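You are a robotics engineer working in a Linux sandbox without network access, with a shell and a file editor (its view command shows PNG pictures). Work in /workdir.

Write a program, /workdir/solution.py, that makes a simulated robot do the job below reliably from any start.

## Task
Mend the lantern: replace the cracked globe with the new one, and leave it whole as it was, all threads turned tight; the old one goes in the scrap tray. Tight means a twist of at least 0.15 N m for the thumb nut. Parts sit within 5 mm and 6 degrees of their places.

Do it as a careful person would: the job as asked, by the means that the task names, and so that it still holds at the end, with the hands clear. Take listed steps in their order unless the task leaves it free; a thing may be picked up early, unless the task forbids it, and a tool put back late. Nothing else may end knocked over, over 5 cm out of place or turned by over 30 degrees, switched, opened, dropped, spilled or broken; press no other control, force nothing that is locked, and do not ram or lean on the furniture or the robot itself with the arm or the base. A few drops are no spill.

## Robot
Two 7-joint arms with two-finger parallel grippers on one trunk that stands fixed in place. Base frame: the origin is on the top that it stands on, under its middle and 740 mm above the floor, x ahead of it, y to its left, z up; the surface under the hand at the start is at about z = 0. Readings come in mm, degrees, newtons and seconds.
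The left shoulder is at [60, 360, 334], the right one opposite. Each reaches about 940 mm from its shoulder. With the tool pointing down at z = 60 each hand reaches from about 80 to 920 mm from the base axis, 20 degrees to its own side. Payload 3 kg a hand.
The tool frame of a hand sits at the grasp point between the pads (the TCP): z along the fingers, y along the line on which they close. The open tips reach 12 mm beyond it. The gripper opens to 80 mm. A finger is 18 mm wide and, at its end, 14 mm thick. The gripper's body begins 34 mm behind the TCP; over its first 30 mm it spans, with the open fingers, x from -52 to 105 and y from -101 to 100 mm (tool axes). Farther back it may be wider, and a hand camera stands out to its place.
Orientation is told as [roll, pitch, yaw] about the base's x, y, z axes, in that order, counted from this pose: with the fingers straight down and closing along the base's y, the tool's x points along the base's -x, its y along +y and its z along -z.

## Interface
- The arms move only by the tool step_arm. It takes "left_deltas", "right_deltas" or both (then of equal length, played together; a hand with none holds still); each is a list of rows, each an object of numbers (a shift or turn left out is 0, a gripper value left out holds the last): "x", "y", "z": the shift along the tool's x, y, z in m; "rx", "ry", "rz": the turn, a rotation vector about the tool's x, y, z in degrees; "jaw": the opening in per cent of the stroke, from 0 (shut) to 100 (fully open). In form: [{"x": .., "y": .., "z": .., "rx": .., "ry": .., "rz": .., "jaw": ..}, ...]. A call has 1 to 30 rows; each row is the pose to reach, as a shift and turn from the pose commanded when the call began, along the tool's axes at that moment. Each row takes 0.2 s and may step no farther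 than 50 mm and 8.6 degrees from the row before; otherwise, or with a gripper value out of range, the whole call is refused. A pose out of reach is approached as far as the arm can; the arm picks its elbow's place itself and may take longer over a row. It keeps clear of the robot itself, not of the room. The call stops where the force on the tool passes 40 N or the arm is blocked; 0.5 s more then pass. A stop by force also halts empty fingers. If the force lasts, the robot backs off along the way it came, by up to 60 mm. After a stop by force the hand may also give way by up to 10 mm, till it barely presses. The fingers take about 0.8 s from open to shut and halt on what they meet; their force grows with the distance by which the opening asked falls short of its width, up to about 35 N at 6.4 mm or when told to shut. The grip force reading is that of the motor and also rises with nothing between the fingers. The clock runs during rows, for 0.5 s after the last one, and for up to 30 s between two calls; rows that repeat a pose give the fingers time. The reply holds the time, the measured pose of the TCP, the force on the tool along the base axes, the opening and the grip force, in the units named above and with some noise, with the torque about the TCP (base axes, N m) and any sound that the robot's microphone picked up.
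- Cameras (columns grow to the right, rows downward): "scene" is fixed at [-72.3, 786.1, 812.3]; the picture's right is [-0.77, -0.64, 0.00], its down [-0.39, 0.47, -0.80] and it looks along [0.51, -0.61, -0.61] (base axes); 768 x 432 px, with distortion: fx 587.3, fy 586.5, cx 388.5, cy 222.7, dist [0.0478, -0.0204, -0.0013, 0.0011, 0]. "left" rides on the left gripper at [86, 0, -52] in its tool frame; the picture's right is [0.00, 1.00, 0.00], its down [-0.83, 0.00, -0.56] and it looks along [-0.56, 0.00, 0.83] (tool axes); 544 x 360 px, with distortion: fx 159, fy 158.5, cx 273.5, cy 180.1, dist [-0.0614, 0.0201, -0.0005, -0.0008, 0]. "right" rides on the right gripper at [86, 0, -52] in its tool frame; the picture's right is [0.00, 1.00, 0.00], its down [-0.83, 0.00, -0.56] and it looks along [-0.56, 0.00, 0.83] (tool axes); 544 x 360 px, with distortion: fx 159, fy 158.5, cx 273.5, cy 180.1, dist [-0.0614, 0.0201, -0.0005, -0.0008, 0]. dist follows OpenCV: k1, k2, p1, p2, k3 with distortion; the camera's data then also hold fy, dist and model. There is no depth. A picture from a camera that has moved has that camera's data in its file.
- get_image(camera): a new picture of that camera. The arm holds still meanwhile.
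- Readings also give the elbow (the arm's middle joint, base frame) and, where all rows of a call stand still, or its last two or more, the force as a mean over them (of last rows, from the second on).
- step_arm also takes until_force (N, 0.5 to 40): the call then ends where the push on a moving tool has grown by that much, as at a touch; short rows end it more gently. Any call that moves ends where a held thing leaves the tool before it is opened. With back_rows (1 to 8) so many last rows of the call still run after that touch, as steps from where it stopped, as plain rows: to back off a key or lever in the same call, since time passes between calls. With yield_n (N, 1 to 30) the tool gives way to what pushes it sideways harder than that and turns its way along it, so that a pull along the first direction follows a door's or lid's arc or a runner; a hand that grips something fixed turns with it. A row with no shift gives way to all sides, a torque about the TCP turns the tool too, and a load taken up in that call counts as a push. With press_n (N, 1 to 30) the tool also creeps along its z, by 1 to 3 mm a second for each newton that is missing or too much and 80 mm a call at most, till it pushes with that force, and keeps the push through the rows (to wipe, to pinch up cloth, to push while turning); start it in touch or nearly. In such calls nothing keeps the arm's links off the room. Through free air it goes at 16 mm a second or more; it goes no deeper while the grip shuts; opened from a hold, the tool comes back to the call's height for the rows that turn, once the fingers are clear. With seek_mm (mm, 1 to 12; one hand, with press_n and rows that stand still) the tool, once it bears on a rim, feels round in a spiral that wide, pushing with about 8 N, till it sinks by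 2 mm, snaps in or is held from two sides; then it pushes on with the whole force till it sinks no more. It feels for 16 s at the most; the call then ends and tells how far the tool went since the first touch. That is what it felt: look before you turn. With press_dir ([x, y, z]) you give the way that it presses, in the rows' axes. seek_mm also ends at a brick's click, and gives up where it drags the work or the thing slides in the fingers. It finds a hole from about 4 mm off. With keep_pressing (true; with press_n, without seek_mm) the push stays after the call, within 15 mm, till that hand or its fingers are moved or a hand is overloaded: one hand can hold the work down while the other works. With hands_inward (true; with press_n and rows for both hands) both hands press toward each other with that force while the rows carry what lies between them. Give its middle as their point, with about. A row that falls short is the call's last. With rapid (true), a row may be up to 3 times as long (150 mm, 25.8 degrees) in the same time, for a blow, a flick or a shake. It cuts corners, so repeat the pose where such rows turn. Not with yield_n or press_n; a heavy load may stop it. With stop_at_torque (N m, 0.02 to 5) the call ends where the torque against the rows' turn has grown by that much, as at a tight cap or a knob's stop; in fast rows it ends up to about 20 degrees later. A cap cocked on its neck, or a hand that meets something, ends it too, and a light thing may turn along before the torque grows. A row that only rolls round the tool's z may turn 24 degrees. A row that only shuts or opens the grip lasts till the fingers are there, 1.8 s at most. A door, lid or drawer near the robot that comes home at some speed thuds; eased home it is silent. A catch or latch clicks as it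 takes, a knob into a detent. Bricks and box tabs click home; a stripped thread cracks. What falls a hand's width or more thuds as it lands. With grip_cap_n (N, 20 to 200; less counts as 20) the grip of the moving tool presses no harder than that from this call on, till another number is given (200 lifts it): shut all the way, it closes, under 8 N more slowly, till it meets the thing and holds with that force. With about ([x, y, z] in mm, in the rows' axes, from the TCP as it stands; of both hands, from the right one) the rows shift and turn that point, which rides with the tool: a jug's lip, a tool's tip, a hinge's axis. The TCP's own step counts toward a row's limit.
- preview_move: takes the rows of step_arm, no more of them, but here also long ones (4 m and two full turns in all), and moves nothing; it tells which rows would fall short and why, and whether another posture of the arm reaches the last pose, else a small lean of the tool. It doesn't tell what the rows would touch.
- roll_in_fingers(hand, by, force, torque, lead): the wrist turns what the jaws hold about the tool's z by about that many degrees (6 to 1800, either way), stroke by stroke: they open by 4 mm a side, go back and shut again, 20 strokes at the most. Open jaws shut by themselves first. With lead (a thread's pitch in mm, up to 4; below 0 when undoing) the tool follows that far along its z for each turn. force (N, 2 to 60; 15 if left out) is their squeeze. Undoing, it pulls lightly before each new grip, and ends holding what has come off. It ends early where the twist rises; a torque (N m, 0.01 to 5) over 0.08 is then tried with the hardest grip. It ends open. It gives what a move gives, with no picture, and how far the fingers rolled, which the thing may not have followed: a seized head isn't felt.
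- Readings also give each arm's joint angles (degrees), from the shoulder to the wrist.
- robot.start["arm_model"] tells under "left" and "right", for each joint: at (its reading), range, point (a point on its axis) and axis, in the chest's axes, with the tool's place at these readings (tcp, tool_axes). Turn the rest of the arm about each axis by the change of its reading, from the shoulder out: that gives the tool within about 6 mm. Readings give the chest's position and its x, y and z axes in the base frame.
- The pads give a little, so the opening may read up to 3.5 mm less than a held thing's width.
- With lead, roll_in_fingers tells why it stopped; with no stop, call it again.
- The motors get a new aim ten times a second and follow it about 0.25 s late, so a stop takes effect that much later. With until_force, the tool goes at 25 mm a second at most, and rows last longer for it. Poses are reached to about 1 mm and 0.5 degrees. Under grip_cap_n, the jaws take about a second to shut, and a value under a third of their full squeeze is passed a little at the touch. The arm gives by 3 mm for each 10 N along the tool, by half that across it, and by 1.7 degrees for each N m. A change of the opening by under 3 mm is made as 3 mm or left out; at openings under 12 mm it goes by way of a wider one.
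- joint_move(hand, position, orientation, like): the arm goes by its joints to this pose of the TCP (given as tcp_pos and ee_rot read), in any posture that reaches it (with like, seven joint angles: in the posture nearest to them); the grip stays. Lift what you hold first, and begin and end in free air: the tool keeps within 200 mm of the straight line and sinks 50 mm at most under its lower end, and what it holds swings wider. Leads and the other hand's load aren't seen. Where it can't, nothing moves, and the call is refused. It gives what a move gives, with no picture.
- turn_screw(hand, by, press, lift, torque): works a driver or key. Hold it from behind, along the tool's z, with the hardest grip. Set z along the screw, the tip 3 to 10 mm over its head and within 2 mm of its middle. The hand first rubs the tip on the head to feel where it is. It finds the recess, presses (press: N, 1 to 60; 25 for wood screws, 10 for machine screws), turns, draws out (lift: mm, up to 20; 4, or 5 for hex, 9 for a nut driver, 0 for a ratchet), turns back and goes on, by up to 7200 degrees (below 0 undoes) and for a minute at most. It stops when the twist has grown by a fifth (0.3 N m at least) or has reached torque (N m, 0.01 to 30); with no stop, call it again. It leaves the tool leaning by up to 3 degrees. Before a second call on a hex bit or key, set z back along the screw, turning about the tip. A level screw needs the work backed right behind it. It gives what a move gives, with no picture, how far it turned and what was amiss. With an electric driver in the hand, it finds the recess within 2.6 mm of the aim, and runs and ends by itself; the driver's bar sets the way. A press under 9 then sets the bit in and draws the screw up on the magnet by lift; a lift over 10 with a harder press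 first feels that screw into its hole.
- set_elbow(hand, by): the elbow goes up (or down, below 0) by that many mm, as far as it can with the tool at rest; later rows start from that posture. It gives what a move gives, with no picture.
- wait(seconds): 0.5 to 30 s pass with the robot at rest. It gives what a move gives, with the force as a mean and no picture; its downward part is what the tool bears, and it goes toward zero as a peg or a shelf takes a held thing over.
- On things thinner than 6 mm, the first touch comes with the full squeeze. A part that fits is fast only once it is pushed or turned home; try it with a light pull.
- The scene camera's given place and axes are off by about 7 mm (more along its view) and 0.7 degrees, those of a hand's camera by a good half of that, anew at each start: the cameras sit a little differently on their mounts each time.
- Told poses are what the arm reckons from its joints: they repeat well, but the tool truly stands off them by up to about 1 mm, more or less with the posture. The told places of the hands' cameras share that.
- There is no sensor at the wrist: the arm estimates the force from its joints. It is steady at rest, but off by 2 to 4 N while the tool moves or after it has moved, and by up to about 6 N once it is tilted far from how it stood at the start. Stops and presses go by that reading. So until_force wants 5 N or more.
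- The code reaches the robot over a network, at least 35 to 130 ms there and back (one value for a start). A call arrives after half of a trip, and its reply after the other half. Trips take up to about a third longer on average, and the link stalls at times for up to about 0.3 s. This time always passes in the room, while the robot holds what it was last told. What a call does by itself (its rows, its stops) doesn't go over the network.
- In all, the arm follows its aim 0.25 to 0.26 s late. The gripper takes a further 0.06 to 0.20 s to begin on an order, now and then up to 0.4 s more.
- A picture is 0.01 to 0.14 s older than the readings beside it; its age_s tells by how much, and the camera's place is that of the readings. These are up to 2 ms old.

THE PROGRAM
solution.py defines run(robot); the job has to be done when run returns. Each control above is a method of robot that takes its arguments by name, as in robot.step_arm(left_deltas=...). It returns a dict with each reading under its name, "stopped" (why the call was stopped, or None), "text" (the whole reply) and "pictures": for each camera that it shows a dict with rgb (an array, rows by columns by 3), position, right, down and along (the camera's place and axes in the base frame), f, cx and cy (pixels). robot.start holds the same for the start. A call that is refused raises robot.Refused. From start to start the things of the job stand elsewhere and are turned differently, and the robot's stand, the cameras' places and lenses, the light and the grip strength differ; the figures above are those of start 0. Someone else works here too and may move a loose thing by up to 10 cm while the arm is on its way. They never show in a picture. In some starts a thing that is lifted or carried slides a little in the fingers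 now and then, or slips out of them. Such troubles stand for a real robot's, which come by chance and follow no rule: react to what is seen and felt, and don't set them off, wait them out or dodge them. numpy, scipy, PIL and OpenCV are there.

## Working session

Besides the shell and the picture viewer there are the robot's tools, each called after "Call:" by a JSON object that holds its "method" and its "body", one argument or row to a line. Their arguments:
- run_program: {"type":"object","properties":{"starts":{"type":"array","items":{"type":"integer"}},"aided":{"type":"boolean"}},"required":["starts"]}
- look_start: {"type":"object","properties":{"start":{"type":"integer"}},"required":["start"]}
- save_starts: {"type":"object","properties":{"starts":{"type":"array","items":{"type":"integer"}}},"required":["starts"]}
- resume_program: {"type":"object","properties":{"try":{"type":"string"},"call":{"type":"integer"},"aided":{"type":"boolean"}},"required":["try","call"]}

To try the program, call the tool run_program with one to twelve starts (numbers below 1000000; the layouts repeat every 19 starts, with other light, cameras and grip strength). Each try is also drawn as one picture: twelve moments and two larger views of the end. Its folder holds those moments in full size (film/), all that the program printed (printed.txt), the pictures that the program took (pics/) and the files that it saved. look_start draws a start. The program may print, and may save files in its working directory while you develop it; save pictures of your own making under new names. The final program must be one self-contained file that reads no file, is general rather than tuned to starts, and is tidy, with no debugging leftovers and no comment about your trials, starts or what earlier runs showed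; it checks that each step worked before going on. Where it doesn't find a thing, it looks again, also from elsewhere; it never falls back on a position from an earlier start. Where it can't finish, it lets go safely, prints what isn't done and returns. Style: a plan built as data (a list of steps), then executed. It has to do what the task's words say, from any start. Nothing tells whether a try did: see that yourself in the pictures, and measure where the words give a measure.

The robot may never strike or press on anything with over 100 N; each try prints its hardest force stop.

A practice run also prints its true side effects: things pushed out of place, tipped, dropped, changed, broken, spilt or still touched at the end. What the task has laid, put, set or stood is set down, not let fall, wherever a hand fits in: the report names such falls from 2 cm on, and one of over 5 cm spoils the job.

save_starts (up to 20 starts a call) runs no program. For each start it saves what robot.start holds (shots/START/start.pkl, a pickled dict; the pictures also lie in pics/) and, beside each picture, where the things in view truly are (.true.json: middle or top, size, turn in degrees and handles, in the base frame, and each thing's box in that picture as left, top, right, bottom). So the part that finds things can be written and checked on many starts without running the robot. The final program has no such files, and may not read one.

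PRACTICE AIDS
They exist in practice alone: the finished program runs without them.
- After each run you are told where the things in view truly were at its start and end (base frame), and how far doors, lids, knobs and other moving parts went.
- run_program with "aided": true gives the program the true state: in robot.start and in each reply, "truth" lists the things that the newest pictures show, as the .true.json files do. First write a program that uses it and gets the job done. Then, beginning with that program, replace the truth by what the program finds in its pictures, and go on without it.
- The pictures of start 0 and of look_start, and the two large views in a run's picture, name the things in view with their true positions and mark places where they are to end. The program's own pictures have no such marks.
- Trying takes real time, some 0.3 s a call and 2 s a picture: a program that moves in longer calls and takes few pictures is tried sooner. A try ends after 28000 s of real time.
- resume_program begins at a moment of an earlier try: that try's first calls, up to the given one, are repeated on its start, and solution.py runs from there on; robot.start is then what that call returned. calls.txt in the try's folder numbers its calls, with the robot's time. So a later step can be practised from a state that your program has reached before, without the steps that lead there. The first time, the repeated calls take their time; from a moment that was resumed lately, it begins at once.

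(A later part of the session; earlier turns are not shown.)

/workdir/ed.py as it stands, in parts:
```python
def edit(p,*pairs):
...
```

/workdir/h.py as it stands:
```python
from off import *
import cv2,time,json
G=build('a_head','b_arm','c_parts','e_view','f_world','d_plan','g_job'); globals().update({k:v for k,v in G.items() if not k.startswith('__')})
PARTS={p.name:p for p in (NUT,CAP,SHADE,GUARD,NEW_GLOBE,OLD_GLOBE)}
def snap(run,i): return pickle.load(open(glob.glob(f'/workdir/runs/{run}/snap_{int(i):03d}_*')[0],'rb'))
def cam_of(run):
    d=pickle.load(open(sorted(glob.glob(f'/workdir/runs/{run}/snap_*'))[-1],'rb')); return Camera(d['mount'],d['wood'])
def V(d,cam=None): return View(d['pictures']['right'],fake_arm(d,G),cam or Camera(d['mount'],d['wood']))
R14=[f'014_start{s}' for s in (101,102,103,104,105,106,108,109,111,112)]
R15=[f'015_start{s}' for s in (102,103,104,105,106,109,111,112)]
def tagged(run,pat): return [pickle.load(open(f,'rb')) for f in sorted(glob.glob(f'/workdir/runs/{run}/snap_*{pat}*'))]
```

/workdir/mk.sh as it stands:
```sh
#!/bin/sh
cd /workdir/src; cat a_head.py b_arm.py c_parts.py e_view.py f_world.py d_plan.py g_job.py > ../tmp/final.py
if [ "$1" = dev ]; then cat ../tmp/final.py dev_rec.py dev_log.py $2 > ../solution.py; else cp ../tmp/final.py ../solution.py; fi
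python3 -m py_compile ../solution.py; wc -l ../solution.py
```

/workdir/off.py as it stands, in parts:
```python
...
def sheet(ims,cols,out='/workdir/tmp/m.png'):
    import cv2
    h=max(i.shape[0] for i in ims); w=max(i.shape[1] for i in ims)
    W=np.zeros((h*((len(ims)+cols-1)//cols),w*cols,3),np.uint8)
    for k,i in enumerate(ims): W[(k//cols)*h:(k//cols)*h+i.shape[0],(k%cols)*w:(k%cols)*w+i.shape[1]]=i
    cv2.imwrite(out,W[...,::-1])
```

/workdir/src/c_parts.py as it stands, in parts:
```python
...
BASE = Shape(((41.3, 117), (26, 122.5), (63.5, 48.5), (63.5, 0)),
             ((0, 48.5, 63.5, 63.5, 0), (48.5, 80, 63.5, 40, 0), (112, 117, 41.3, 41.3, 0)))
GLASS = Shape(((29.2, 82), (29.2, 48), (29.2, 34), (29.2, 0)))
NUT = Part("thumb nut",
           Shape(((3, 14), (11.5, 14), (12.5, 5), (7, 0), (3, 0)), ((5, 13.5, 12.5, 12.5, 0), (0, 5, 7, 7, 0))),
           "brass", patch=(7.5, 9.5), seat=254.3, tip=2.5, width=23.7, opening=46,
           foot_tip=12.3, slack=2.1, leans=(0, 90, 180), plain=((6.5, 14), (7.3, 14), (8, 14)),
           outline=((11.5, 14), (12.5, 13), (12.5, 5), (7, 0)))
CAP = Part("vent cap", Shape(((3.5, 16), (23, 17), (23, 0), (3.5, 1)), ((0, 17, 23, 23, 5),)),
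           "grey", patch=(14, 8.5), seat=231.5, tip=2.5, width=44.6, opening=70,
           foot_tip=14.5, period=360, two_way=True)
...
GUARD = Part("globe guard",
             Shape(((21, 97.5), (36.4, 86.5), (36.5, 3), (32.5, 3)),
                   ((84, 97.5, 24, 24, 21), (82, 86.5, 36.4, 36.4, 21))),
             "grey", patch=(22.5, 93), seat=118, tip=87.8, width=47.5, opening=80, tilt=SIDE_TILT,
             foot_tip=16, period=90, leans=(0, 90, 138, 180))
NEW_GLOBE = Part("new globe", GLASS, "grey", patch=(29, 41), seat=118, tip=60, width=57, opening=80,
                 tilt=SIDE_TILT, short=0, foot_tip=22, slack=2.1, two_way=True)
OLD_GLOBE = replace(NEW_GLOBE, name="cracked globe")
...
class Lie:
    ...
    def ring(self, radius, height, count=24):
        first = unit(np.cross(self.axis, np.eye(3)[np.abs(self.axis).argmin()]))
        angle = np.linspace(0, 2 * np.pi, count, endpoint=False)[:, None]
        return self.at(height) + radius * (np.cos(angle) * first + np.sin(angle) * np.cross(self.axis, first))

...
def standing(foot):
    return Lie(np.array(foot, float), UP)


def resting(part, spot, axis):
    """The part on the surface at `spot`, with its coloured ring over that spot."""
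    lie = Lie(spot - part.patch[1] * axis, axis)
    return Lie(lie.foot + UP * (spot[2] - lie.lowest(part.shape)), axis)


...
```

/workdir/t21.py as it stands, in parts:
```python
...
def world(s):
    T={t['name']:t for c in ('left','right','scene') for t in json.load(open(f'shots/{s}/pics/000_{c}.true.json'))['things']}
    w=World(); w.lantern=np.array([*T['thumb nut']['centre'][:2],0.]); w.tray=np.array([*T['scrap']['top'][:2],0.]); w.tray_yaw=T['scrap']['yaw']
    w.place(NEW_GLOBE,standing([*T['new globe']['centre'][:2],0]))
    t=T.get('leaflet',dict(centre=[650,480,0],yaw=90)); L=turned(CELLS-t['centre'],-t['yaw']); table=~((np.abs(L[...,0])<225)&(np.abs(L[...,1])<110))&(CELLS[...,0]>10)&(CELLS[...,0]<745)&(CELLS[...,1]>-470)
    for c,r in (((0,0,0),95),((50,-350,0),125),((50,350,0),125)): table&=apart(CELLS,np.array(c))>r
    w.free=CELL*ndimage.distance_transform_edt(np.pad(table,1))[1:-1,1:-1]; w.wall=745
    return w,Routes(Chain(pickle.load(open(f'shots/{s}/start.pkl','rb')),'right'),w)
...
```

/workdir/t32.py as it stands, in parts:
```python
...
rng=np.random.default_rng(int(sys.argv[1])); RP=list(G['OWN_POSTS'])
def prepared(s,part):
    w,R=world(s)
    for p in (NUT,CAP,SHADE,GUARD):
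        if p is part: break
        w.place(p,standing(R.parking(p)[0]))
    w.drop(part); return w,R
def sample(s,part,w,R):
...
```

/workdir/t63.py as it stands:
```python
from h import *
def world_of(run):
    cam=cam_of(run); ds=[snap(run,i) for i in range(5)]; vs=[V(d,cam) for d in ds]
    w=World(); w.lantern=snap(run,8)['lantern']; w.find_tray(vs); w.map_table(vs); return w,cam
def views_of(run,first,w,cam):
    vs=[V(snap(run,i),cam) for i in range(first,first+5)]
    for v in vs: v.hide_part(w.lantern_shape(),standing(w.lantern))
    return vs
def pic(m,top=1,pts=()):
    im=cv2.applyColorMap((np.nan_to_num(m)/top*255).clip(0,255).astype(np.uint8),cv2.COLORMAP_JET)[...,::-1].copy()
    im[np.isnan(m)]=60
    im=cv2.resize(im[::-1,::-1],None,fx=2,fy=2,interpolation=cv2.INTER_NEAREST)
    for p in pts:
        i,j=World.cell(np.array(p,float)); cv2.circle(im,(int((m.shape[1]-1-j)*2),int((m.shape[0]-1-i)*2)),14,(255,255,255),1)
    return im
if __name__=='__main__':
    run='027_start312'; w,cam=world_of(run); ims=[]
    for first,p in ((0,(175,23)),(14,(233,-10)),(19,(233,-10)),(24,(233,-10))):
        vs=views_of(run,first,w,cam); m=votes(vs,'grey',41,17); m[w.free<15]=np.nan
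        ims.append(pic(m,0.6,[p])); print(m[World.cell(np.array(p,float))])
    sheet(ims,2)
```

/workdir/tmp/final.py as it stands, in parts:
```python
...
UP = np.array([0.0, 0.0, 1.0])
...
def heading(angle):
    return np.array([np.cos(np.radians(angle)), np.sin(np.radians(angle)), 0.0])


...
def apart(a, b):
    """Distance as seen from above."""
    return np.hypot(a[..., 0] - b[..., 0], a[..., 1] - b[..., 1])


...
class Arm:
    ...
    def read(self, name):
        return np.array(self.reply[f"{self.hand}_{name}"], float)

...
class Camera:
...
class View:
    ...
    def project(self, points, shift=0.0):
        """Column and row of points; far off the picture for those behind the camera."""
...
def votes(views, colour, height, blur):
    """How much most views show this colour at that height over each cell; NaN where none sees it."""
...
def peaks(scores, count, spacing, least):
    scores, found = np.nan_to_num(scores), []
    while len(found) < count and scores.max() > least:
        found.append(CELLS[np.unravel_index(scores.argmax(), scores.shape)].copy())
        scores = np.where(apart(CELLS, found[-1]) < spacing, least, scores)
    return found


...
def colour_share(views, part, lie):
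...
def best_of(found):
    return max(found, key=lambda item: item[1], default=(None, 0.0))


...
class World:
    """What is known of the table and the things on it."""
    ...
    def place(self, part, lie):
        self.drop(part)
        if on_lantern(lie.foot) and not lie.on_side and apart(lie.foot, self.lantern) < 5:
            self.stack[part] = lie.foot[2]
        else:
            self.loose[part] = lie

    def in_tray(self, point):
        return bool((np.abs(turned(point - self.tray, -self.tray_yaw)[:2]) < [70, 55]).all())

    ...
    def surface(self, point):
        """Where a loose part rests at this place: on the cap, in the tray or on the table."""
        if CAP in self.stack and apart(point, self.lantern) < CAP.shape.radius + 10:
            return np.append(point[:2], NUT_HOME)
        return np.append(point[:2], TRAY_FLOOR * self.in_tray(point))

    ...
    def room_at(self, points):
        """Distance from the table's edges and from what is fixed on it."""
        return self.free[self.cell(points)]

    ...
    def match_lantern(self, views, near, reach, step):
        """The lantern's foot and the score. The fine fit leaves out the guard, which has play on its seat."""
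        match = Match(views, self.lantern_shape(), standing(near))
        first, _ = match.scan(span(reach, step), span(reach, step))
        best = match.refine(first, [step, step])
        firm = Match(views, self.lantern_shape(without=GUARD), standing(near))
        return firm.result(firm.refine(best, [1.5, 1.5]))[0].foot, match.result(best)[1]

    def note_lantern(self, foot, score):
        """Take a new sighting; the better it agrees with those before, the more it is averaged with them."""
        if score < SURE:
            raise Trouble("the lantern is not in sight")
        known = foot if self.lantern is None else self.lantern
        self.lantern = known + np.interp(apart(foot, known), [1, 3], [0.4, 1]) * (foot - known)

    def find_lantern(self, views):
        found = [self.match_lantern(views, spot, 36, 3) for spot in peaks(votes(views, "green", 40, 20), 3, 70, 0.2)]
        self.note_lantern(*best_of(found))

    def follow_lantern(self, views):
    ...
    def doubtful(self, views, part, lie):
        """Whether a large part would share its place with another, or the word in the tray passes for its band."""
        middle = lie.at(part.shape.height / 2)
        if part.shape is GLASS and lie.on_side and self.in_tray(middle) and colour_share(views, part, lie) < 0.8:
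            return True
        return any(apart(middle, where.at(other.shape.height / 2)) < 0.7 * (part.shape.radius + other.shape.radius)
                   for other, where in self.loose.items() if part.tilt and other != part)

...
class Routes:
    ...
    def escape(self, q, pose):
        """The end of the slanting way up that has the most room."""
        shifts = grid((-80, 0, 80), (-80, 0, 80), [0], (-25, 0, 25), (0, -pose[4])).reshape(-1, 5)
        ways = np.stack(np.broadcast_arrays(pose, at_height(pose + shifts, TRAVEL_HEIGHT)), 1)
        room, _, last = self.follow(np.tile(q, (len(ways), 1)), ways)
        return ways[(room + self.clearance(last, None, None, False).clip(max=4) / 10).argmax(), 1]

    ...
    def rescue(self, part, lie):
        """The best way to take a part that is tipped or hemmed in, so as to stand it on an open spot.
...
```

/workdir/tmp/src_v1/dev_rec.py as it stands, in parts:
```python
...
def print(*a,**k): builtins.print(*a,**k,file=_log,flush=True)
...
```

```bash
cd /workdir; cat show.py; python3 show.py 2 1.5 031_start329:67 031_start329:69 031_start329:74 031_start329:75; sed -n 40,70p runs/031_start334/log.txt | cut -c1-220
```

```text
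"""show.py cols scale run:idx[:l,t,r,b] ..."""
from off import *
import cv2
cols,sc=int(sys.argv[1]),float(sys.argv[2]); ims=[]
for a in sys.argv[3:]:
    run,idx,*c=a.split(':')
    for i in idx.split(','):
        d=pickle.load(open(glob.glob(f'/workdir/runs/{run}/snap_{int(i):03d}_*')[0],'rb')); im=d['pictures']['right']['rgb']
        if c: l,t,r,b=map(int,c[0].split(',')); im=im[t:b,l:r]
        im=cv2.resize(im,None,fx=sc,fy=sc,interpolation=cv2.INTER_CUBIC); cv2.putText(im,f"{run[4:]} {i} {d['tag']}",(3,14),0,0.45,(255,0,255),1); ims.append(im)
sheet(ims,cols)
put the cracked globe into the scrap tray
   [133] reach [492.5 180.2 191.2 330.   65. ] room 1.00 q [ 80.  30. -10.  80. -58.  90. -68.]
   [137|40] rod cracked globe [492.4 180.2] h 117.7 score 0.45 true c=[492.0, 179.0, 159.0] tilt 0 yaw -101.0
   lantern seen [491.8 180.6] 0.43
   [139|41] rod cracked globe [492.1 180.3] h 117.7 score 0.40 true c=[492.0, 179.0, 159.0] tilt 0 yaw -101.0
   [145] carry to [ 487. -209.    4.] room 1.00 az -30->-90 tilt 65->65 level 65
   FORCED DROP at [ 486.8 -209.1  125.6  -89.7   65.3]
  trouble: forced
   lantern seen [482.7 166.3] 0.42
   [162|46] missing ['lantern']
   spots cracked globe [[520.0, 235.0], [470.0, 240.0], [555.0, 200.0]] true c=[486.0, -190.0, 45.0] tilt 0 yaw -158.0
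   [169|49] lie cracked globe near [ 479.  -193.7] c=[ 486.5 -189.3   45. ] lean 0 az 0 score 0.46 true c=[486.0, -190.0, 45.0] tilt 0 yaw -158.0
mended
clock 428.0 cpu 28
```

View /workdir/tmp/m.png

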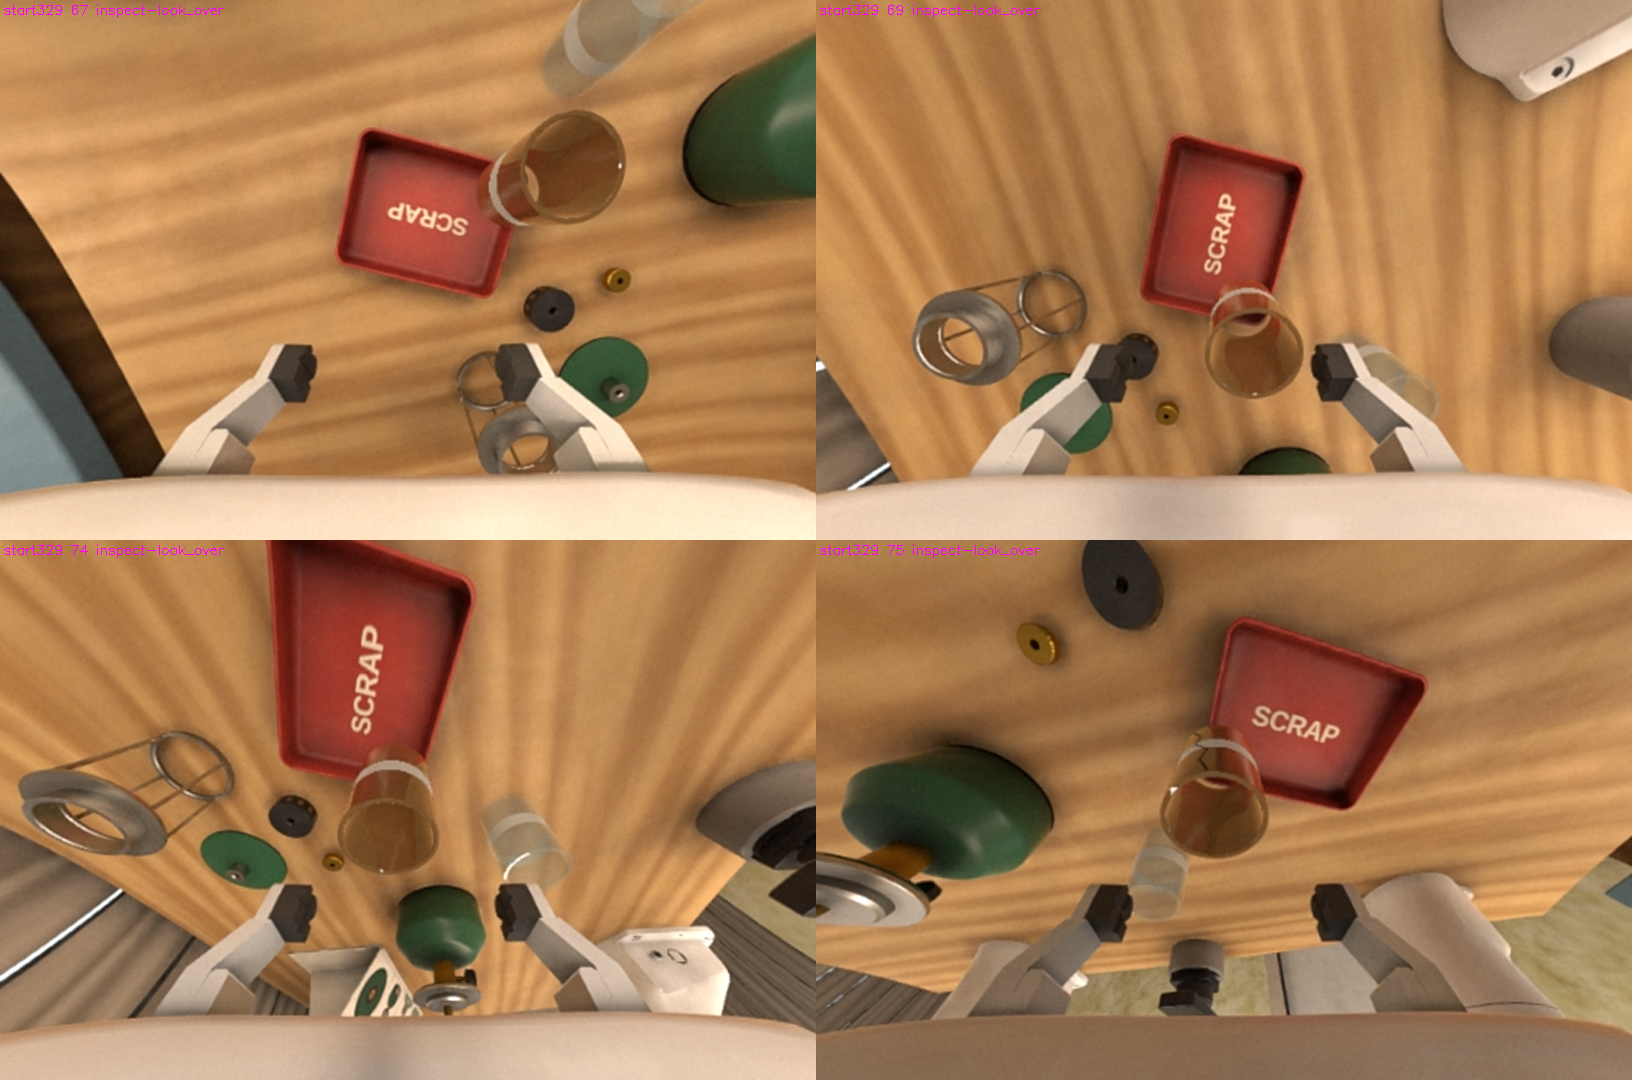

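```bash
cd /workdir; cat > t75.py <<'E'
from h import *
run='031_start334'; cam=cam_of(run)
ds=[snap(run,i) for i in range(42,47)]; vs=[V(d,cam) for d in ds]
w=World(); w.stack={}
true=ds[0]['lantern']; print(true)
for spot in peaks(votes(vs,'green',40,20),3,70,0.2):
    print(spot, w.match_lantern(vs,spot,36,3))
print('from true',w.match_lantern(vs,true,3,1.5))
ims=[]
for v,d in zip(vs,ds):
    im=cv2.resize(d['pictures']['right']['rgb'],None,fx=2,fy=2,interpolation=cv2.INTER_CUBIC)
    for f,c in ((true,(0,255,255)),(np.array([482.7,166.3,0]),(255,0,255))):
        for r,h in BASE.circles:
            for p in v.project(standing(f).ring(r,h,40)): cv2.circle(im,tuple((p*2+.5).round().astype(int).tolist()),1,c,-1)
    c=(v.project(true+UP*60)*2).astype(int); 
    im=np.pad(im,((200,200),(200,200),(0,0)))[c[1]:c[1]+400,c[0]:c[0]+400]; ims.append(im)
sheet(ims,3)
E
python3 t75.py
```

```text
[492.14 180.34   0.  ]
[560. -10.   0.] (array([550.1 ,  20.16,   0.  ]), 0.2680532107336702)
[480. 130.   0.] (array([482.65, 166.3 ,   0.  ]), 0.4185055797224505)
[610. 415.   0.] (array([644.87, 412.62,   0.  ]), 0.34980583235960017)
from true (array([491.76, 180.02,   0.  ]), 0.647274697191399)
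```

View /workdir/tmp/m.png

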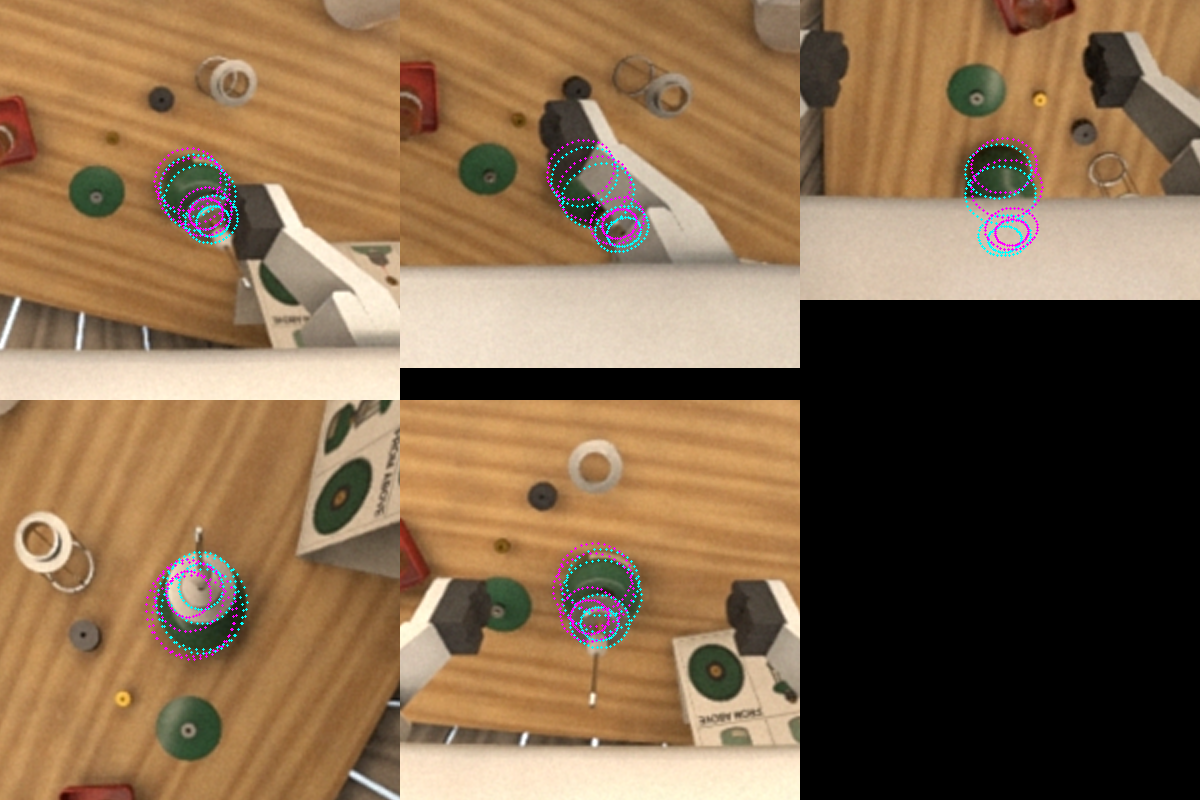

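```bash
cd /workdir; cat ed.py; cat t73.py; grep -h "lie cracked" runs/02[4-9]*/log.txt runs/03*/log.txt | sed 's/.*c=\[\(.*\)\] lean \([0-9]*\) az.*score \([0-9.]*\) true c=\[\(.*\)\] tilt \([0-9]*\).*/\3 lean \2 [\1] true [\4] \5/' | sort -r | awk '$1>=0.2' | cut -c1-100
```

```text
def edit(p,*pairs):
    p='/workdir/src/'+p+'.py'; s=open(p).read()
    for a,b in pairs:
        if isinstance(a,tuple):
            i=s.index(a[0]); j=s.index(a[1],i) if a[1] else len(s); s=s[:i]+b+s[j:]
        else:
            assert s.count(a)==1,(p,a,s.count(a)); s=s.replace(a,b)
    open(p,'w').write(s)
from t63 import *
import re
A=[];B=[]
for r in sorted(glob.glob('runs/02[1-7]_*')):
    run=r[5:]; w=World(); w.tray_yaw=0
    for l in open(r+'/log.txt'):
        m=re.match(r'\s*\[\d+\|(\d+)\] (lie|rod) cracked globe (?:near )?\[\s*(\S+)\s+(\S+)\s*\].*true c=(\[.*?\]) tilt (\d+)',l)
        if not m: continue
        i=int(m[1]); f=glob.glob(f'{r}/snap_{i:03d}_*')[0]; near=np.array([float(m[3]),float(m[4]),0]); w.tray=w.lantern=near; w.stack={}
        if 'look_over' in f: continue
        if m[2]=='rod': A.append(w.match_on_rod([V(snap(run,i))],OLD_GLOBE,118)[1])
        else: B.append(w.match_lie([V(snap(run,i))],OLD_GLOBE,near,[UP])[1]); B[-1]<0.3 and print(run,i)
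print('rod',len(A),np.sort(A)[:10],np.median(A)); print('tray',len(B),np.sort(B)[:10],np.median(B))
0.50 lean 0 [520.3 -92.9  45. ] true [520.0, -93.0, 45.0] 0
0.50 lean 0 [ 427.1 -234.6   45. ] true [426.0, -236.0, 45.0] 0
0.50 lean 0 [ 239.1 -118.    45. ] true [238.0, -118.0, 45.0] 0
0.49 lean 0 [ 277.9 -257.    45. ] true [278.0, -256.0, 45.0] 0
0.48 lean 90 [420.1   7.3  29.2] true [420.0, 7.0, 28.0] 90
0.48 lean 0 [ 476.  -219.6   45. ] true [476.0, -220.0, 45.0] 0
0.48 lean 0 [ 387.1 -183.6   45. ] true [386.0, -183.0, 45.0] 0
0.48 lean 0 [ 267.3 -153.3   45. ] true [267.0, -155.0, 45.0] 0
0.48 lean 0 [ 204.8 -102.3   45. ] true [204.0, -103.0, 45.0] 0
0.47 lean 90 [422.2   7.3  29.2] true [423.0, 7.0, 29.0] 90
0.47 lean 0 [224.3 -80.2  45. ] true [223.0, -80.0, 45.0] 0
0.47 lean 0 [201.  -76.5  45. ] true [201.0, -77.0, 45.0] 0
0.47 lean 0 [ 424.9 -212.5   45. ] true [423.0, -212.0, 45.0] 0
0.47 lean 0 [ 387.  -260.3   45. ] true [386.0, -260.0, 45.0] 0
0.47 lean 0 [ 377.1 -218.6   45. ] true [376.0, -219.0, 45.0] 0
0.47 lean 0 [ 239.9 -121.    45. ] true [240.0, -120.0, 45.0] 0
0.46 lean 90 [418.1 -32.6  29.1] true [419.0, -33.0, 29.0] 90
0.46 lean 0 [ 486.5 -189.3   45. ] true [486.0, -190.0, 45.0] 0
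0.45 lean 90 [422.4   7.   29.1] true [423.0, 7.0, 29.0] 90
0.45 lean 0 [ 446.6 -265.2   45. ] true [446.0, -266.0, 45.0] 0
0.45 lean 0 [ 434.4 -265.2   45. ] true [434.0, -264.0, 45.0] 0
0.45 lean 0 [ 404.  -250.9   45. ] true [404.0, -250.0, 45.0] 0
0.45 lean 0 [ 202.6 -103.9   45. ] true [202.0, -105.0, 45.0] 0
0.44 lean 90 [420.2   6.9  29.1] true [420.0, 7.0, 28.0] 90
0.44 lean 90 [362.2 -90.9  29.1] true [363.0, -90.0, 29.0] 90
0.44 lean 90 [347.2 -58.3  29.1] true [347.0, -58.0, 28.0] 90
0.44 lean 0 [ 387.1 -144.5   45. ] true [387.0, -145.0, 45.0] 0
0.43 lean 90 [ 375.9 -218.8   33.2] true [406.0, -26.0, 29.0] 90
0.43 lean 0 [229.4 -47.3  45. ] true [230.0, -47.0, 45.0] 0
0.43 lean 0 [ 388.8 -188.    45. ] true [389.0, -188.0, 45.0] 0
0.43 lean 0 [ 265.2 -173.6   45. ] true [264.0, -174.0, 45.0] 0
0.42 lean 90 [ 374.9 -222.2   33.2] true [381.0, 106.0, 159.0] 0
0.42 lean 0 [ 384.7 -143.9   45. ] true [385.0, -145.0, 45.0] 0
0.41 lean 90 [278.6 107.   29.2] true [279.0, 107.0, 29.0] 90
0.41 lean 90 [220.9 -78.5  33.2] true [295.0, 213.0, 159.0] 0
0.41 lean 0 [ 463.5 -151.1   45. ] true [464.0, -150.0, 45.0] 0
0.41 lean 0 [ 276.8 -154.1   45. ] true [276.0, -153.0, 45.0] 0
0.40 lean 90 [420.    6.7  29.1] true [420.0, 7.0, 28.0] 90
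0.40 lean 90 [418.1 -32.6  29.1] true [419.0, -33.0, 29.0] 90
0.40 lean 90 [356.6  63.   29.1] true [358.0, 64.0, 28.0] 90
0.40 lean 90 [ 333.1 -158.6   33.2] true [423.0, 7.0, 29.0] 90
0.40 lean 0 [ 512.2 -254.3   45. ] true [512.0, -256.0, 45.0] 0
0.40 lean 0 [ 337.7 -159.7   45. ] true [336.0, -159.0, 45.0] 0
0.40 lean 0 [ 273.1 -155.8   45. ] true [274.0, -156.0, 45.0] 0
0.39 lean 90 [395.7 -62.2  29.1] true [394.0, -62.0, 29.0] 90
0.39 lean 90 [395.5 -61.6  29.1] true [394.0, -62.0, 29.0] 90
0.39 lean 90 [ 334.6 -160.8   33.2] true [367.0, 207.0, 159.0] 0
0.38 lean 90 [ 409.1 -140.7   33.2] true [459.0, 160.0, 29.0] 90
0.37 lean 90 [422.1   7.2  29.2] true [423.0, 7.0, 29.0] 90
0.37 lean 90 [420.2   7.3  29.1] true [420.0, 7.0, 28.0] 90
0.37 lean 90 [389.7 -54.4  29.1] true [388.0, -55.0, 29.0] 90
0.37 lean 90 [ 446.2 -137.5   33.2] true [339.0, 178.0, 159.0] 0
0.37 lean 90 [ 413.9 -130.1   33.2] true [339.0, 178.0, 159.0] 0
0.36 lean 90 [ 383.7 -160.8   33.2] true [367.0, 207.0, 159.0] 0
0.35 lean 90 [ 502.9 -244.8   33.2] true [410.0, 90.0, 159.0] 0
0.35 lean 90 [ 417.5 -251.9   33.2] true [372.0, 127.0, 159.0] 0
0.35 lean 90 [ 417.1 -243.5   33.2] true [406.0, -26.0, 29.0] 90
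0.35 lean 90 [ 381.5 -160.1   33.2] true [423.0, 7.0, 29.0] 90
0.35 lean 90 [ 331.4 -142.    33.2] true [423.0, 7.0, 29.0] 90
0.34 lean 90 [267.9 -87.5  33.2] true [295.0, 213.0, 159.0] 0
0.34 lean 90 [ 418.4 -240.6   33.2] true [381.0, 106.0, 159.0] 0
0.34 lean 90 [ 334.  -191.5   33.2] true [406.0, -26.0, 29.0] 90
0.34 lean 90 [ 331.4 -204.1   33.2] true [381.0, 106.0, 159.0] 0
0.33 lean 90 [369.6  51.4  29.2] true [358.0, 64.0, 28.0] 90
0.33 lean 90 [355.1  84.8  29.2] true [358.0, 64.0, 28.0] 90
0.33 lean 90 [340.9  56.8  29.2] true [358.0, 64.0, 28.0] 90
0.33 lean 90 [175.6 -70.3  33.2] true [295.0, 213.0, 159.0] 0
0.33 lean 90 [ 499.8 -250.8   33.2] true [394.0, -62.0, 29.0] 90
0.33 lean 90 [ 332.3 -144.3   33.2] true [367.0, 207.0, 159.0] 0
0.33 lean 0 [345.4 -35.4  41. ] true [492.0, -211.0, 45.0] 0
0.32 lean 90 [ 94.8 225.6  29.2] true [90.0, 236.0, 29.0] 90
0.32 lean 90 [ 424.9 -247.    33.2] true [390.0, 220.0, 159.0] 0
0.32 lean 90 [ 288.5 -158.1   33.2] true [423.0, 7.0, 29.0] 90
0.32 lean 90 [ 288.1 -155.8   33.2] true [367.0, 207.0, 159.0] 0
0.31 lean 90 [607.9 -33.9  29.2] true [492.0, -211.0, 45.0] 0
0.31 lean 90 [ 513.  -259.7   33.2] true [394.0, -62.0, 29.0] 90
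0.31 lean 90 [ 512.6 -259.5   33.2] true [410.0, 90.0, 159.0] 0
0.31 lean 90 [ 456.8 -150.8   33.2] true [339.0, 178.0, 159.0] 0
0.31 lean 90 [ 446.7 -147.4   33.2] true [459.0, 160.0, 29.0] 90
0.31 lean 90 [ 411.8 -146.5   33.2] true [459.0, 160.0, 29.0] 90
0.31 lean 90 [ 283.5 -132.4   33.2] true [423.0, 7.0, 29.0] 90
0.30 lean 90 [577.2 -18.8  29.2] true [492.0, -211.0, 45.0] 0
0.30 lean 90 [386.5 -29.6  29.2] true [388.0, -55.0, 29.0] 90
0.30 lean 90 [ 518.8 -282.9   33.2] true [410.0, 90.0, 159.0] 0
0.30 lean 90 [ 517.8 -284.6   33.2] true [394.0, -62.0, 29.0] 90
0.30 lean 90 [ 494.1 -152.6   33.2] true [339.0, 178.0, 159.0] 0
0.30 lean 90 [ 433.9 -263.8   33.2] true [390.0, 220.0, 159.0] 0
0.30 lean 90 [ 276.3 -156.    33.2] true [367.0, 207.0, 159.0] 0
0.30 lean 0 [ 344.2 -233.8   45. ] true [372.0, -148.0, 71.0] 0
0.29 lean 90 [369.9  50.7  29.2] true [358.0, 64.0, 28.0] 90
0.29 lean 90 [ 488.2 -241.7   33.2] true [410.0, 90.0, 159.0] 0
0.29 lean 90 [ 465.1 -254.    33.2] true [372.0, 127.0, 159.0] 0
0.29 lean 90 [ 429.1 -268.8   33.2] true [372.0, 127.0, 159.0] 0
0.29 lean 90 [ 379.7 -266.    33.2] true [372.0, 127.0, 159.0] 0
0.29 lean 90 [ 338.2 -174.8   33.2] true [381.0, 106.0, 159.0] 0
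0.29 lean 90 [ 331.7 -190.6   33.2] true [406.0, -26.0, 29.0] 90
0.29 lean 0 [625.8 -56.4  41. ] true [492.0, -211.0, 45.0] 0
0.28 lean 90 [ 482.4 -248.2   33.2] true [394.0, -62.0, 29.0] 90
0.28 lean 90 [ 463.8 -275.1   33.2] true [390.0, 220.0, 159.0] 0
0.28 lean 90 [ 419.4 -260.3   33.2] true [373.0, 105.0, 159.0] 0
0.28 lean 90 [ 411.7 -276.4   33.2] true [373.0, 105.0, 159.0] 0
0.28 lean 90 [ 397.7 -227.3   33.2] true [390.0, 220.0, 159.0] 0
0.28 lean 90 [ 382.6 -202.1   33.2] true [406.0, -26.0, 29.0] 90
0.28 lean 90 [ 382.4 -223.7   33.2] true [390.0, 220.0, 159.0] 0
0.28 lean 90 [ 380.7 -199.    33.2] true [381.0, 106.0, 159.0] 0
0.28 lean 90 [ 379.8 -163.2   33.2] true [367.0, 207.0, 159.0] 0
0.28 lean 90 [ 379.6 -143.    33.2] true [423.0, 7.0, 29.0] 90
0.28 lean 0 [ 490.8 -209.6   45. ] true [492.0, -211.0, 45.0] 0
0.27 lean 90 [619.9 -47.4  29.2] true [492.0, -211.0, 45.0] 0
0.27 lean 90 [389.7 -33.7  29.2] true [419.0, -33.0, 29.0] 90
0.27 lean 90 [307.2  94.4  29.2] true [279.0, 107.0, 29.0] 90
0.27 lean 90 [260.6  90.1  29.2] true [279.0, 107.0, 29.0] 90
0.27 lean 90 [239.1 -66.1  33.2] true [295.0, 213.0, 159.0] 0
0.27 lean 90 [ 58.  226.4  29.2] true [90.0, 236.0, 29.0] 90
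0.27 lean 90 [ 494.8 -142.2   33.2] true [459.0, 160.0, 29.0] 90
0.27 lean 90 [ 369.  -251.    33.2] true [373.0, 105.0, 159.0] 0
0.27 lean 90 [ 360.3 -231.6   33.2] true [373.0, 105.0, 159.0] 0
0.27 lean 0 [325.4 -24.1  41. ] true [492.0, -211.0, 45.0] 0
0.27 lean 0 [307.9 -24.6  41. ] true [492.0, -211.0, 45.0] 0
0.27 lean 0 [307.9 -24.3  41. ] true [492.0, -211.0, 45.0] 0
0.27 lean 0 [ 344.1 -233.    45. ] true [372.0, -148.0, 71.0] 0
0.26 lean 90 [395.1 -74.1  29.2] true [388.0, -55.0, 29.0] 90
0.26 lean 90 [356.8 -31.6  29.2] true [492.0, -211.0, 45.0] 0
0.26 lean 90 [341.2 -38.7  29.2] true [492.0, -211.0, 45.0] 0
0.26 lean 90 [291.  125.1  29.2] true [279.0, 107.0, 29.0] 90
0.26 lean 90 [ 477.  -144.3   33.2] true [459.0, 160.0, 29.0] 90
0.25 lean 90 [393.4 -78.1  29.2] true [388.0, -55.0, 29.0] 90
0.25 lean 90 [333.3 -55.2  29.2] true [492.0, -211.0, 45.0] 0
0.25 lean 90 [327.9 -65.5  29.2] true [492.0, -211.0, 45.0] 0
0.25 lean 90 [321.8  -9.2  29.2] true [492.0, -211.0, 45.0] 0
0.25 lean 90 [258.8  82.6  29.2] true [279.0, 107.0, 29.0] 90
0.25 lean 90 [131.5 229.8  29.2] true [90.0, 236.0, 29.0] 90
0.25 lean 90 [ 464.7 -266.7   33.2] true [372.0, 127.0, 159.0] 0
0.25 lean 90 [ 422.7 -232.5   33.2] true [406.0, -26.0, 29.0] 90
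0.24 lean 90 [386.5 -28.3  29.2] true [388.0, -55.0, 29.0] 90
0.24 lean 90 [367.3 -57.5  29.2] true [388.0, -55.0, 29.0] 90
0.24 lean 90 [326.4 -62.8  29.2] true [492.0, -211.0, 45.0] 0
0.24 lean 90 [312.  -18.8  29.2] true [492.0, -211.0, 45.0] 0
0.24 lean 90 [198.2 -74.8  33.2] true [90.0, 236.0, 29.0] 90
0.24 lean 90 [173.9 -78.6  33.2] true [295.0, 213.0, 159.0] 0
0.24 lean 90 [162.5 -13.5  29.2] true [492.0, -211.0, 45.0] 0
0.24 lean 90 [ 475.7 -165.3   33.2] true [339.0, 178.0, 159.0] 0
0.24 lean 90 [ 423.5 -230.3   33.2] true [381.0, 106.0, 159.0] 0
0.23 lean 90 [422.5 -12.6  29.2] true [419.0, -33.0, 29.0] 90
0.23 lean 90 [251.  130.   29.2] true [279.0, 107.0, 29.0] 90
0.23 lean 90 [159.9 -12.5  29.2] true [492.0, -211.0, 45.0] 0
0.23 lean 90 [125.6  -6.5  29.2] true [492.0, -211.0, 45.0] 0
0.23 lean 90 [ 280.3 -255.3   33.2] true [419.0, -33.0, 29.0] 90
0.22 lean 90 [418.6 -50.3  29.2] true [388.0, -55.0, 29.0] 90
0.22 lean 90 [359.9  29.3  29.1] true [358.0, 64.0, 28.0] 90
0.22 lean 90 [356.9 -23.5  29.2] true [388.0, -55.0, 29.0] 90
0.22 lean 90 [287.4 135.1  29.2] true [279.0, 107.0, 29.0] 90
0.22 lean 90 [199.5 -71.9  33.2] true [90.0, 236.0, 29.0] 90
0.22 lean 90 [129.8   4.8  29.2] true [492.0, -211.0, 45.0] 0
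0.22 lean 90 [ 761.4 -486.5   29.2] true [492.0, -211.0, 45.0] 0
0.22 lean 90 [ 725.9 -499.4   29.2] true [492.0, -211.0, 45.0] 0
0.22 lean 90 [ 284.  -250.    33.2] true [419.0, -33.0, 29.0] 90
0.22 lean 0 [ 363.4 -149.7   45. ] true [372.0, -148.0, 71.0] 0
0.21 lean 90 [317.7 -63.5  29.2] true [492.0, -211.0, 45.0] 0
0.21 lean 90 [201.5 -77.7  33.2] true [90.0, 236.0, 29.0] 90
0.21 lean 90 [ 361.3 -245.7   29.2] true [394.0, -62.0, 29.0] 90
0.21 lean 0 [441.8 -29.   41. ] true [419.0, -33.0, 29.0] 90
0.20 lean 90 [162.   -4.8  29.2] true [492.0, -211.0, 45.0] 0
0.20 lean 90 [ 334.1 -158.5   33.2] true [279.0, 107.0, 29.0] 90
0.20 lean 90 [ 329.4 -243.4   29.2] true [394.0, -62.0, 29.0] 90
```

```bash
cd /workdir; python3 - <<'E'
from ed import *
edit('f_world',("""        found = [self.match_lantern(views, spot, 36, 3) for spot in peaks(votes(views, "green", 40, 20), 3, 70, 0.2)]
        self.note_lantern(*best_of(found))
""","""        spots = peaks(votes(views, "green", 40, 20), 4, 70, 0.2) + [self.lantern] * (self.lantern is not None)
        self.note_lantern(*best_of(self.match_lantern(views, spot, 57, 3) for spot in spots))
"""))
E
cat > t76.py <<'E'
from t63 import *
import re
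for r in sorted(glob.glob('runs/02[4-9]_*')+glob.glob('runs/03*')):
    run=r[5:]; w=None
    for l in open(r+'/log.txt'):
        m=re.match(r'\s*\[\d+\|(\d+)\] lie cracked globe near .* c=\[\s*(\S+)\s+(\S+)\s+45\. \] lean 0 az 0 score (\S+) true c=(\[.*?\]) tilt (\d+)',l)
        if not m: continue
        i=int(m[1]); f=glob.glob(f'{r}/snap_{i:03d}_*')[0]
        vs=[V(snap(run,k)) for k in (range(i-2,i+1) if 'look_over' in f else [i])]
        lie=standing([float(m[2]),float(m[3]),4]); real=apart(lie.foot,np.array(eval(m[5])))<4
        print(run,i,len(vs),'REAL' if real else 'phantom',m[4],'share %.2f'%colour_share(vs,OLD_GLOBE,lie),[round(float(colour_share([v],OLD_GLOBE,lie)),2) for v in vs])
E
python3 t76.py | awk '$3==3 || $7<0.6'
```

```text
027_start315 40 1 REAL 0.28 share 0.32 [0.32]
028_start325 52 3 REAL 0.43 share 0.81 [0.78, 0.8, 0.77]
028_start326 52 3 REAL 0.45 share 0.70 [0.8, 0.63, 0.6]
028_start328 52 3 REAL 0.47 share 0.74 [0.66, 0.61, 0.85]
028_start331 52 3 REAL 0.47 share 0.78 [0.68, 0.76, 0.82]
031_start329 52 3 phantom 0.27 share 0.27 [0.3, 0.26, 0.31]
031_start329 58 3 phantom 0.22 share 0.29 [0.04, 0.14, 0.7]
031_start329 66 3 phantom 0.12 share 0.09 [0.14, 0.04, 0.16]
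031_start329 69 3 phantom 0.30 share 0.31 [0.34, 0.25, 0.47]
031_start332 49 3 REAL 0.48 share 0.40 [0.4, 0.4, 0.4]
031_start334 49 3 REAL 0.46 share 0.84 [0.91, 0.75, 0.78]
031_start337 49 3 phantom 0.12 share 0.08 [0.04, 0.22, 0.04]
```

```bash
cd /workdir; python3 - <<'E'
from ed import *
edit('f_world',("""        if part.shape is GLASS and lie.on_side and self.in_tray(middle) and colour_share(views, part, lie) < 0.8:
            return True
""","""        if part.shape is GLASS and self.in_tray(middle):
            if colour_share(views, part, lie) < (0.8 if lie.on_side else 0.35):
                return True
"""))
E
cat > t77.py <<'E'
from t32 import *
# rescue for lying parts, and escape
for n in range(10):
    s=int(rng.integers(19)); part=[NUT,CAP,GUARD,OLD_GLOBE,NEW_GLOBE][n%5]; w,R=prepared(s,part)
    lie,c=sample(s,part,w,R)
    if part.shape is GLASS: lie=resting(part,w.surface(c),heading(rng.uniform(0,360)))
    w.place(part,lie); t0=time.time()
    r=R.rescue(part,lie)
    print(s,part.name,f'lean {lie.lean:.0f}',c[:2].astype(int),f'd {apart(c,w.lantern):.0f} free {w.room_at(c):.0f} room {r.room:.2f} {time.time()-t0:.0f}s',r.hold and (round(r.hold.level),r.hold.lands_upright),flush=True)
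w,R=world(4)
q=np.array([67.3,35.5,5.3,104.7,-54.5,34.5,-79.4]); t0=time.time()
print(R.escape(q,np.array([298.8,278.7,114.4,15.2,29.9])),w.lantern,time.time()-t0)
E
python3 t77.py 5 0; python3 t75.py
```

```text
12 thumb nut lean 0 [330 214] d 111 free 164 room 1.00 16s (50, True)
15 vent cap lean 0 [ 609 -103] d 471 free 135 room 1.00 20s (-28, True)
2 globe guard lean 180 [232 335] d 137 free 62 room -1.06 5s (170, False)
7 cracked globe lean 90 [ 271 -160] d 345 free 166 room 0.17 4s (-80, False)
14 new globe lean 90 [349 279] d 127 free 173 room -inf 1s None
0 thumb nut lean 90 [384  53] d 150 free 188 room 1.00 11s (-118, False)
3 vent cap lean 0 [272 114] d 100 free 198 room 0.23 25s (-10, True)
17 globe guard lean 180 [111 178] d 107 free 56 room -inf 0s None
10 cracked globe lean 90 [392 550] d 350 free 92 room -inf 0s None
17 new globe lean 90 [246  35] d 101 free 154 room 0.00 14s (80, True)
[378.8 198.7 400.   -9.8   0. ] [410.  89.   0.] 0.01781463623046875
[492.14 180.34   0.  ]
[560. -10.   0.] (array([550.1 ,  20.16,   0.  ]), 0.2680532107336702)
[480. 130.   0.] (array([482.65, 166.3 ,   0.  ]), 0.4185055797224505)
[610. 415.   0.] (array([644.87, 412.62,   0.  ]), 0.34980583235960017)
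from true (array([491.76, 180.02,   0.  ]), 0.647274697191399)
```

```bash
cd /workdir; ./mk.sh; awk 'length>120' tmp/final.py; python3 - <<'E'
import ast,re,collections
s=open('/workdir/solution.py').read(); t=ast.parse(s)
words=collections.Counter(re.findall(r'[A-Za-z_]\w*',s))
names=set()
for n in ast.walk(t):
    if isinstance(n,(ast.FunctionDef,ast.ClassDef)): names.add(n.name)
    if isinstance(n,ast.Name) and isinstance(n.ctx,ast.Store): names.add(n.id)
    if isinstance(n,ast.alias): names.add(n.asname or n.name)
    if isinstance(n,ast.Attribute) and isinstance(n.ctx,ast.Store): names.add(n.attr)
print([n for n in names if words[n]<2])
for f in ast.walk(t):
    if isinstance(f,ast.FunctionDef):
        st={n.id for n in ast.walk(f) if isinstance(n,ast.Name) and isinstance(n.ctx,ast.Store)}|{a.arg for a in f.args.args}
        ld={n.id for n in ast.walk(f) if isinstance(n,ast.Name) and isinstance(n.ctx,ast.Load)}
        if st-ld-{'_','self','cls'}: print(f.name,st-ld-{'_','self','cls'})
E
grep -n "open(\|pickle\|truth" solution.py
cat > t78.py <<'E'
from h import *
run='031_start334'; cam=cam_of(run)
vs=[V(snap(run,i),cam) for i in range(42,47)]
w=World(); w.stack={}; t0=time.time(); w.find_lantern(vs); print(w.lantern,time.time()-t0)
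for r in sorted(glob.glob('runs/027_*')+glob.glob('runs/024_*')):
    run=r[5:]; ds=[snap(run,i) for i in range(5)]; cam=Camera(np.zeros(6)); vs=[V(d,cam) for d in ds]
    w=World(); t0=time.time(); w.find_lantern(vs); print(run,round(float(apart(w.lantern,snap(run,8)['lantern'])),1),round(time.time()-t0,1),end=' | ')
E
python3 t78.py
```

```text
1620 ../solution.py
[]
[491.73 180.     0.  ] 1.8299987316131592
024_start300 10.9 5.8 | 024_start301 4.2 5.6 | 024_start302 2.1 5.7 | 024_start303 12.4 5.4 | 024_start304 7.7 5.7 | 024_start305 4.2 5.9 | 024_start306 3.1 5.9 | 024_start307 3.4 5.5 | 024_start308 4.3 6.1 | 024_start309 3.3 6.1 | 024_start310 3.0 5.4 | 024_start311 3.4 5.8 | 027_start312 3.8 6.4 | 027_start313 5.2 5.8 | 027_start314 5.6 5.8 | 027_start315 7.7 5.7 | 027_start316 12.2 6.1 | 027_start317 2.7 5.6 | 027_start318 4.6 5.9 | 027_start319 2.1 6.0 | 027_start320 4.5 5.4 | 027_start321 4.8 6.0 | 027_start322 2.5 5.6 | 027_start323 1.3 5.6 | 
```

```bash
cd /workdir; cp solution.py tmp/cand_032.py; md5sum solution.py
```

```text
699f7e3f1331f9c5880a52889f3243ab  solution.py
```

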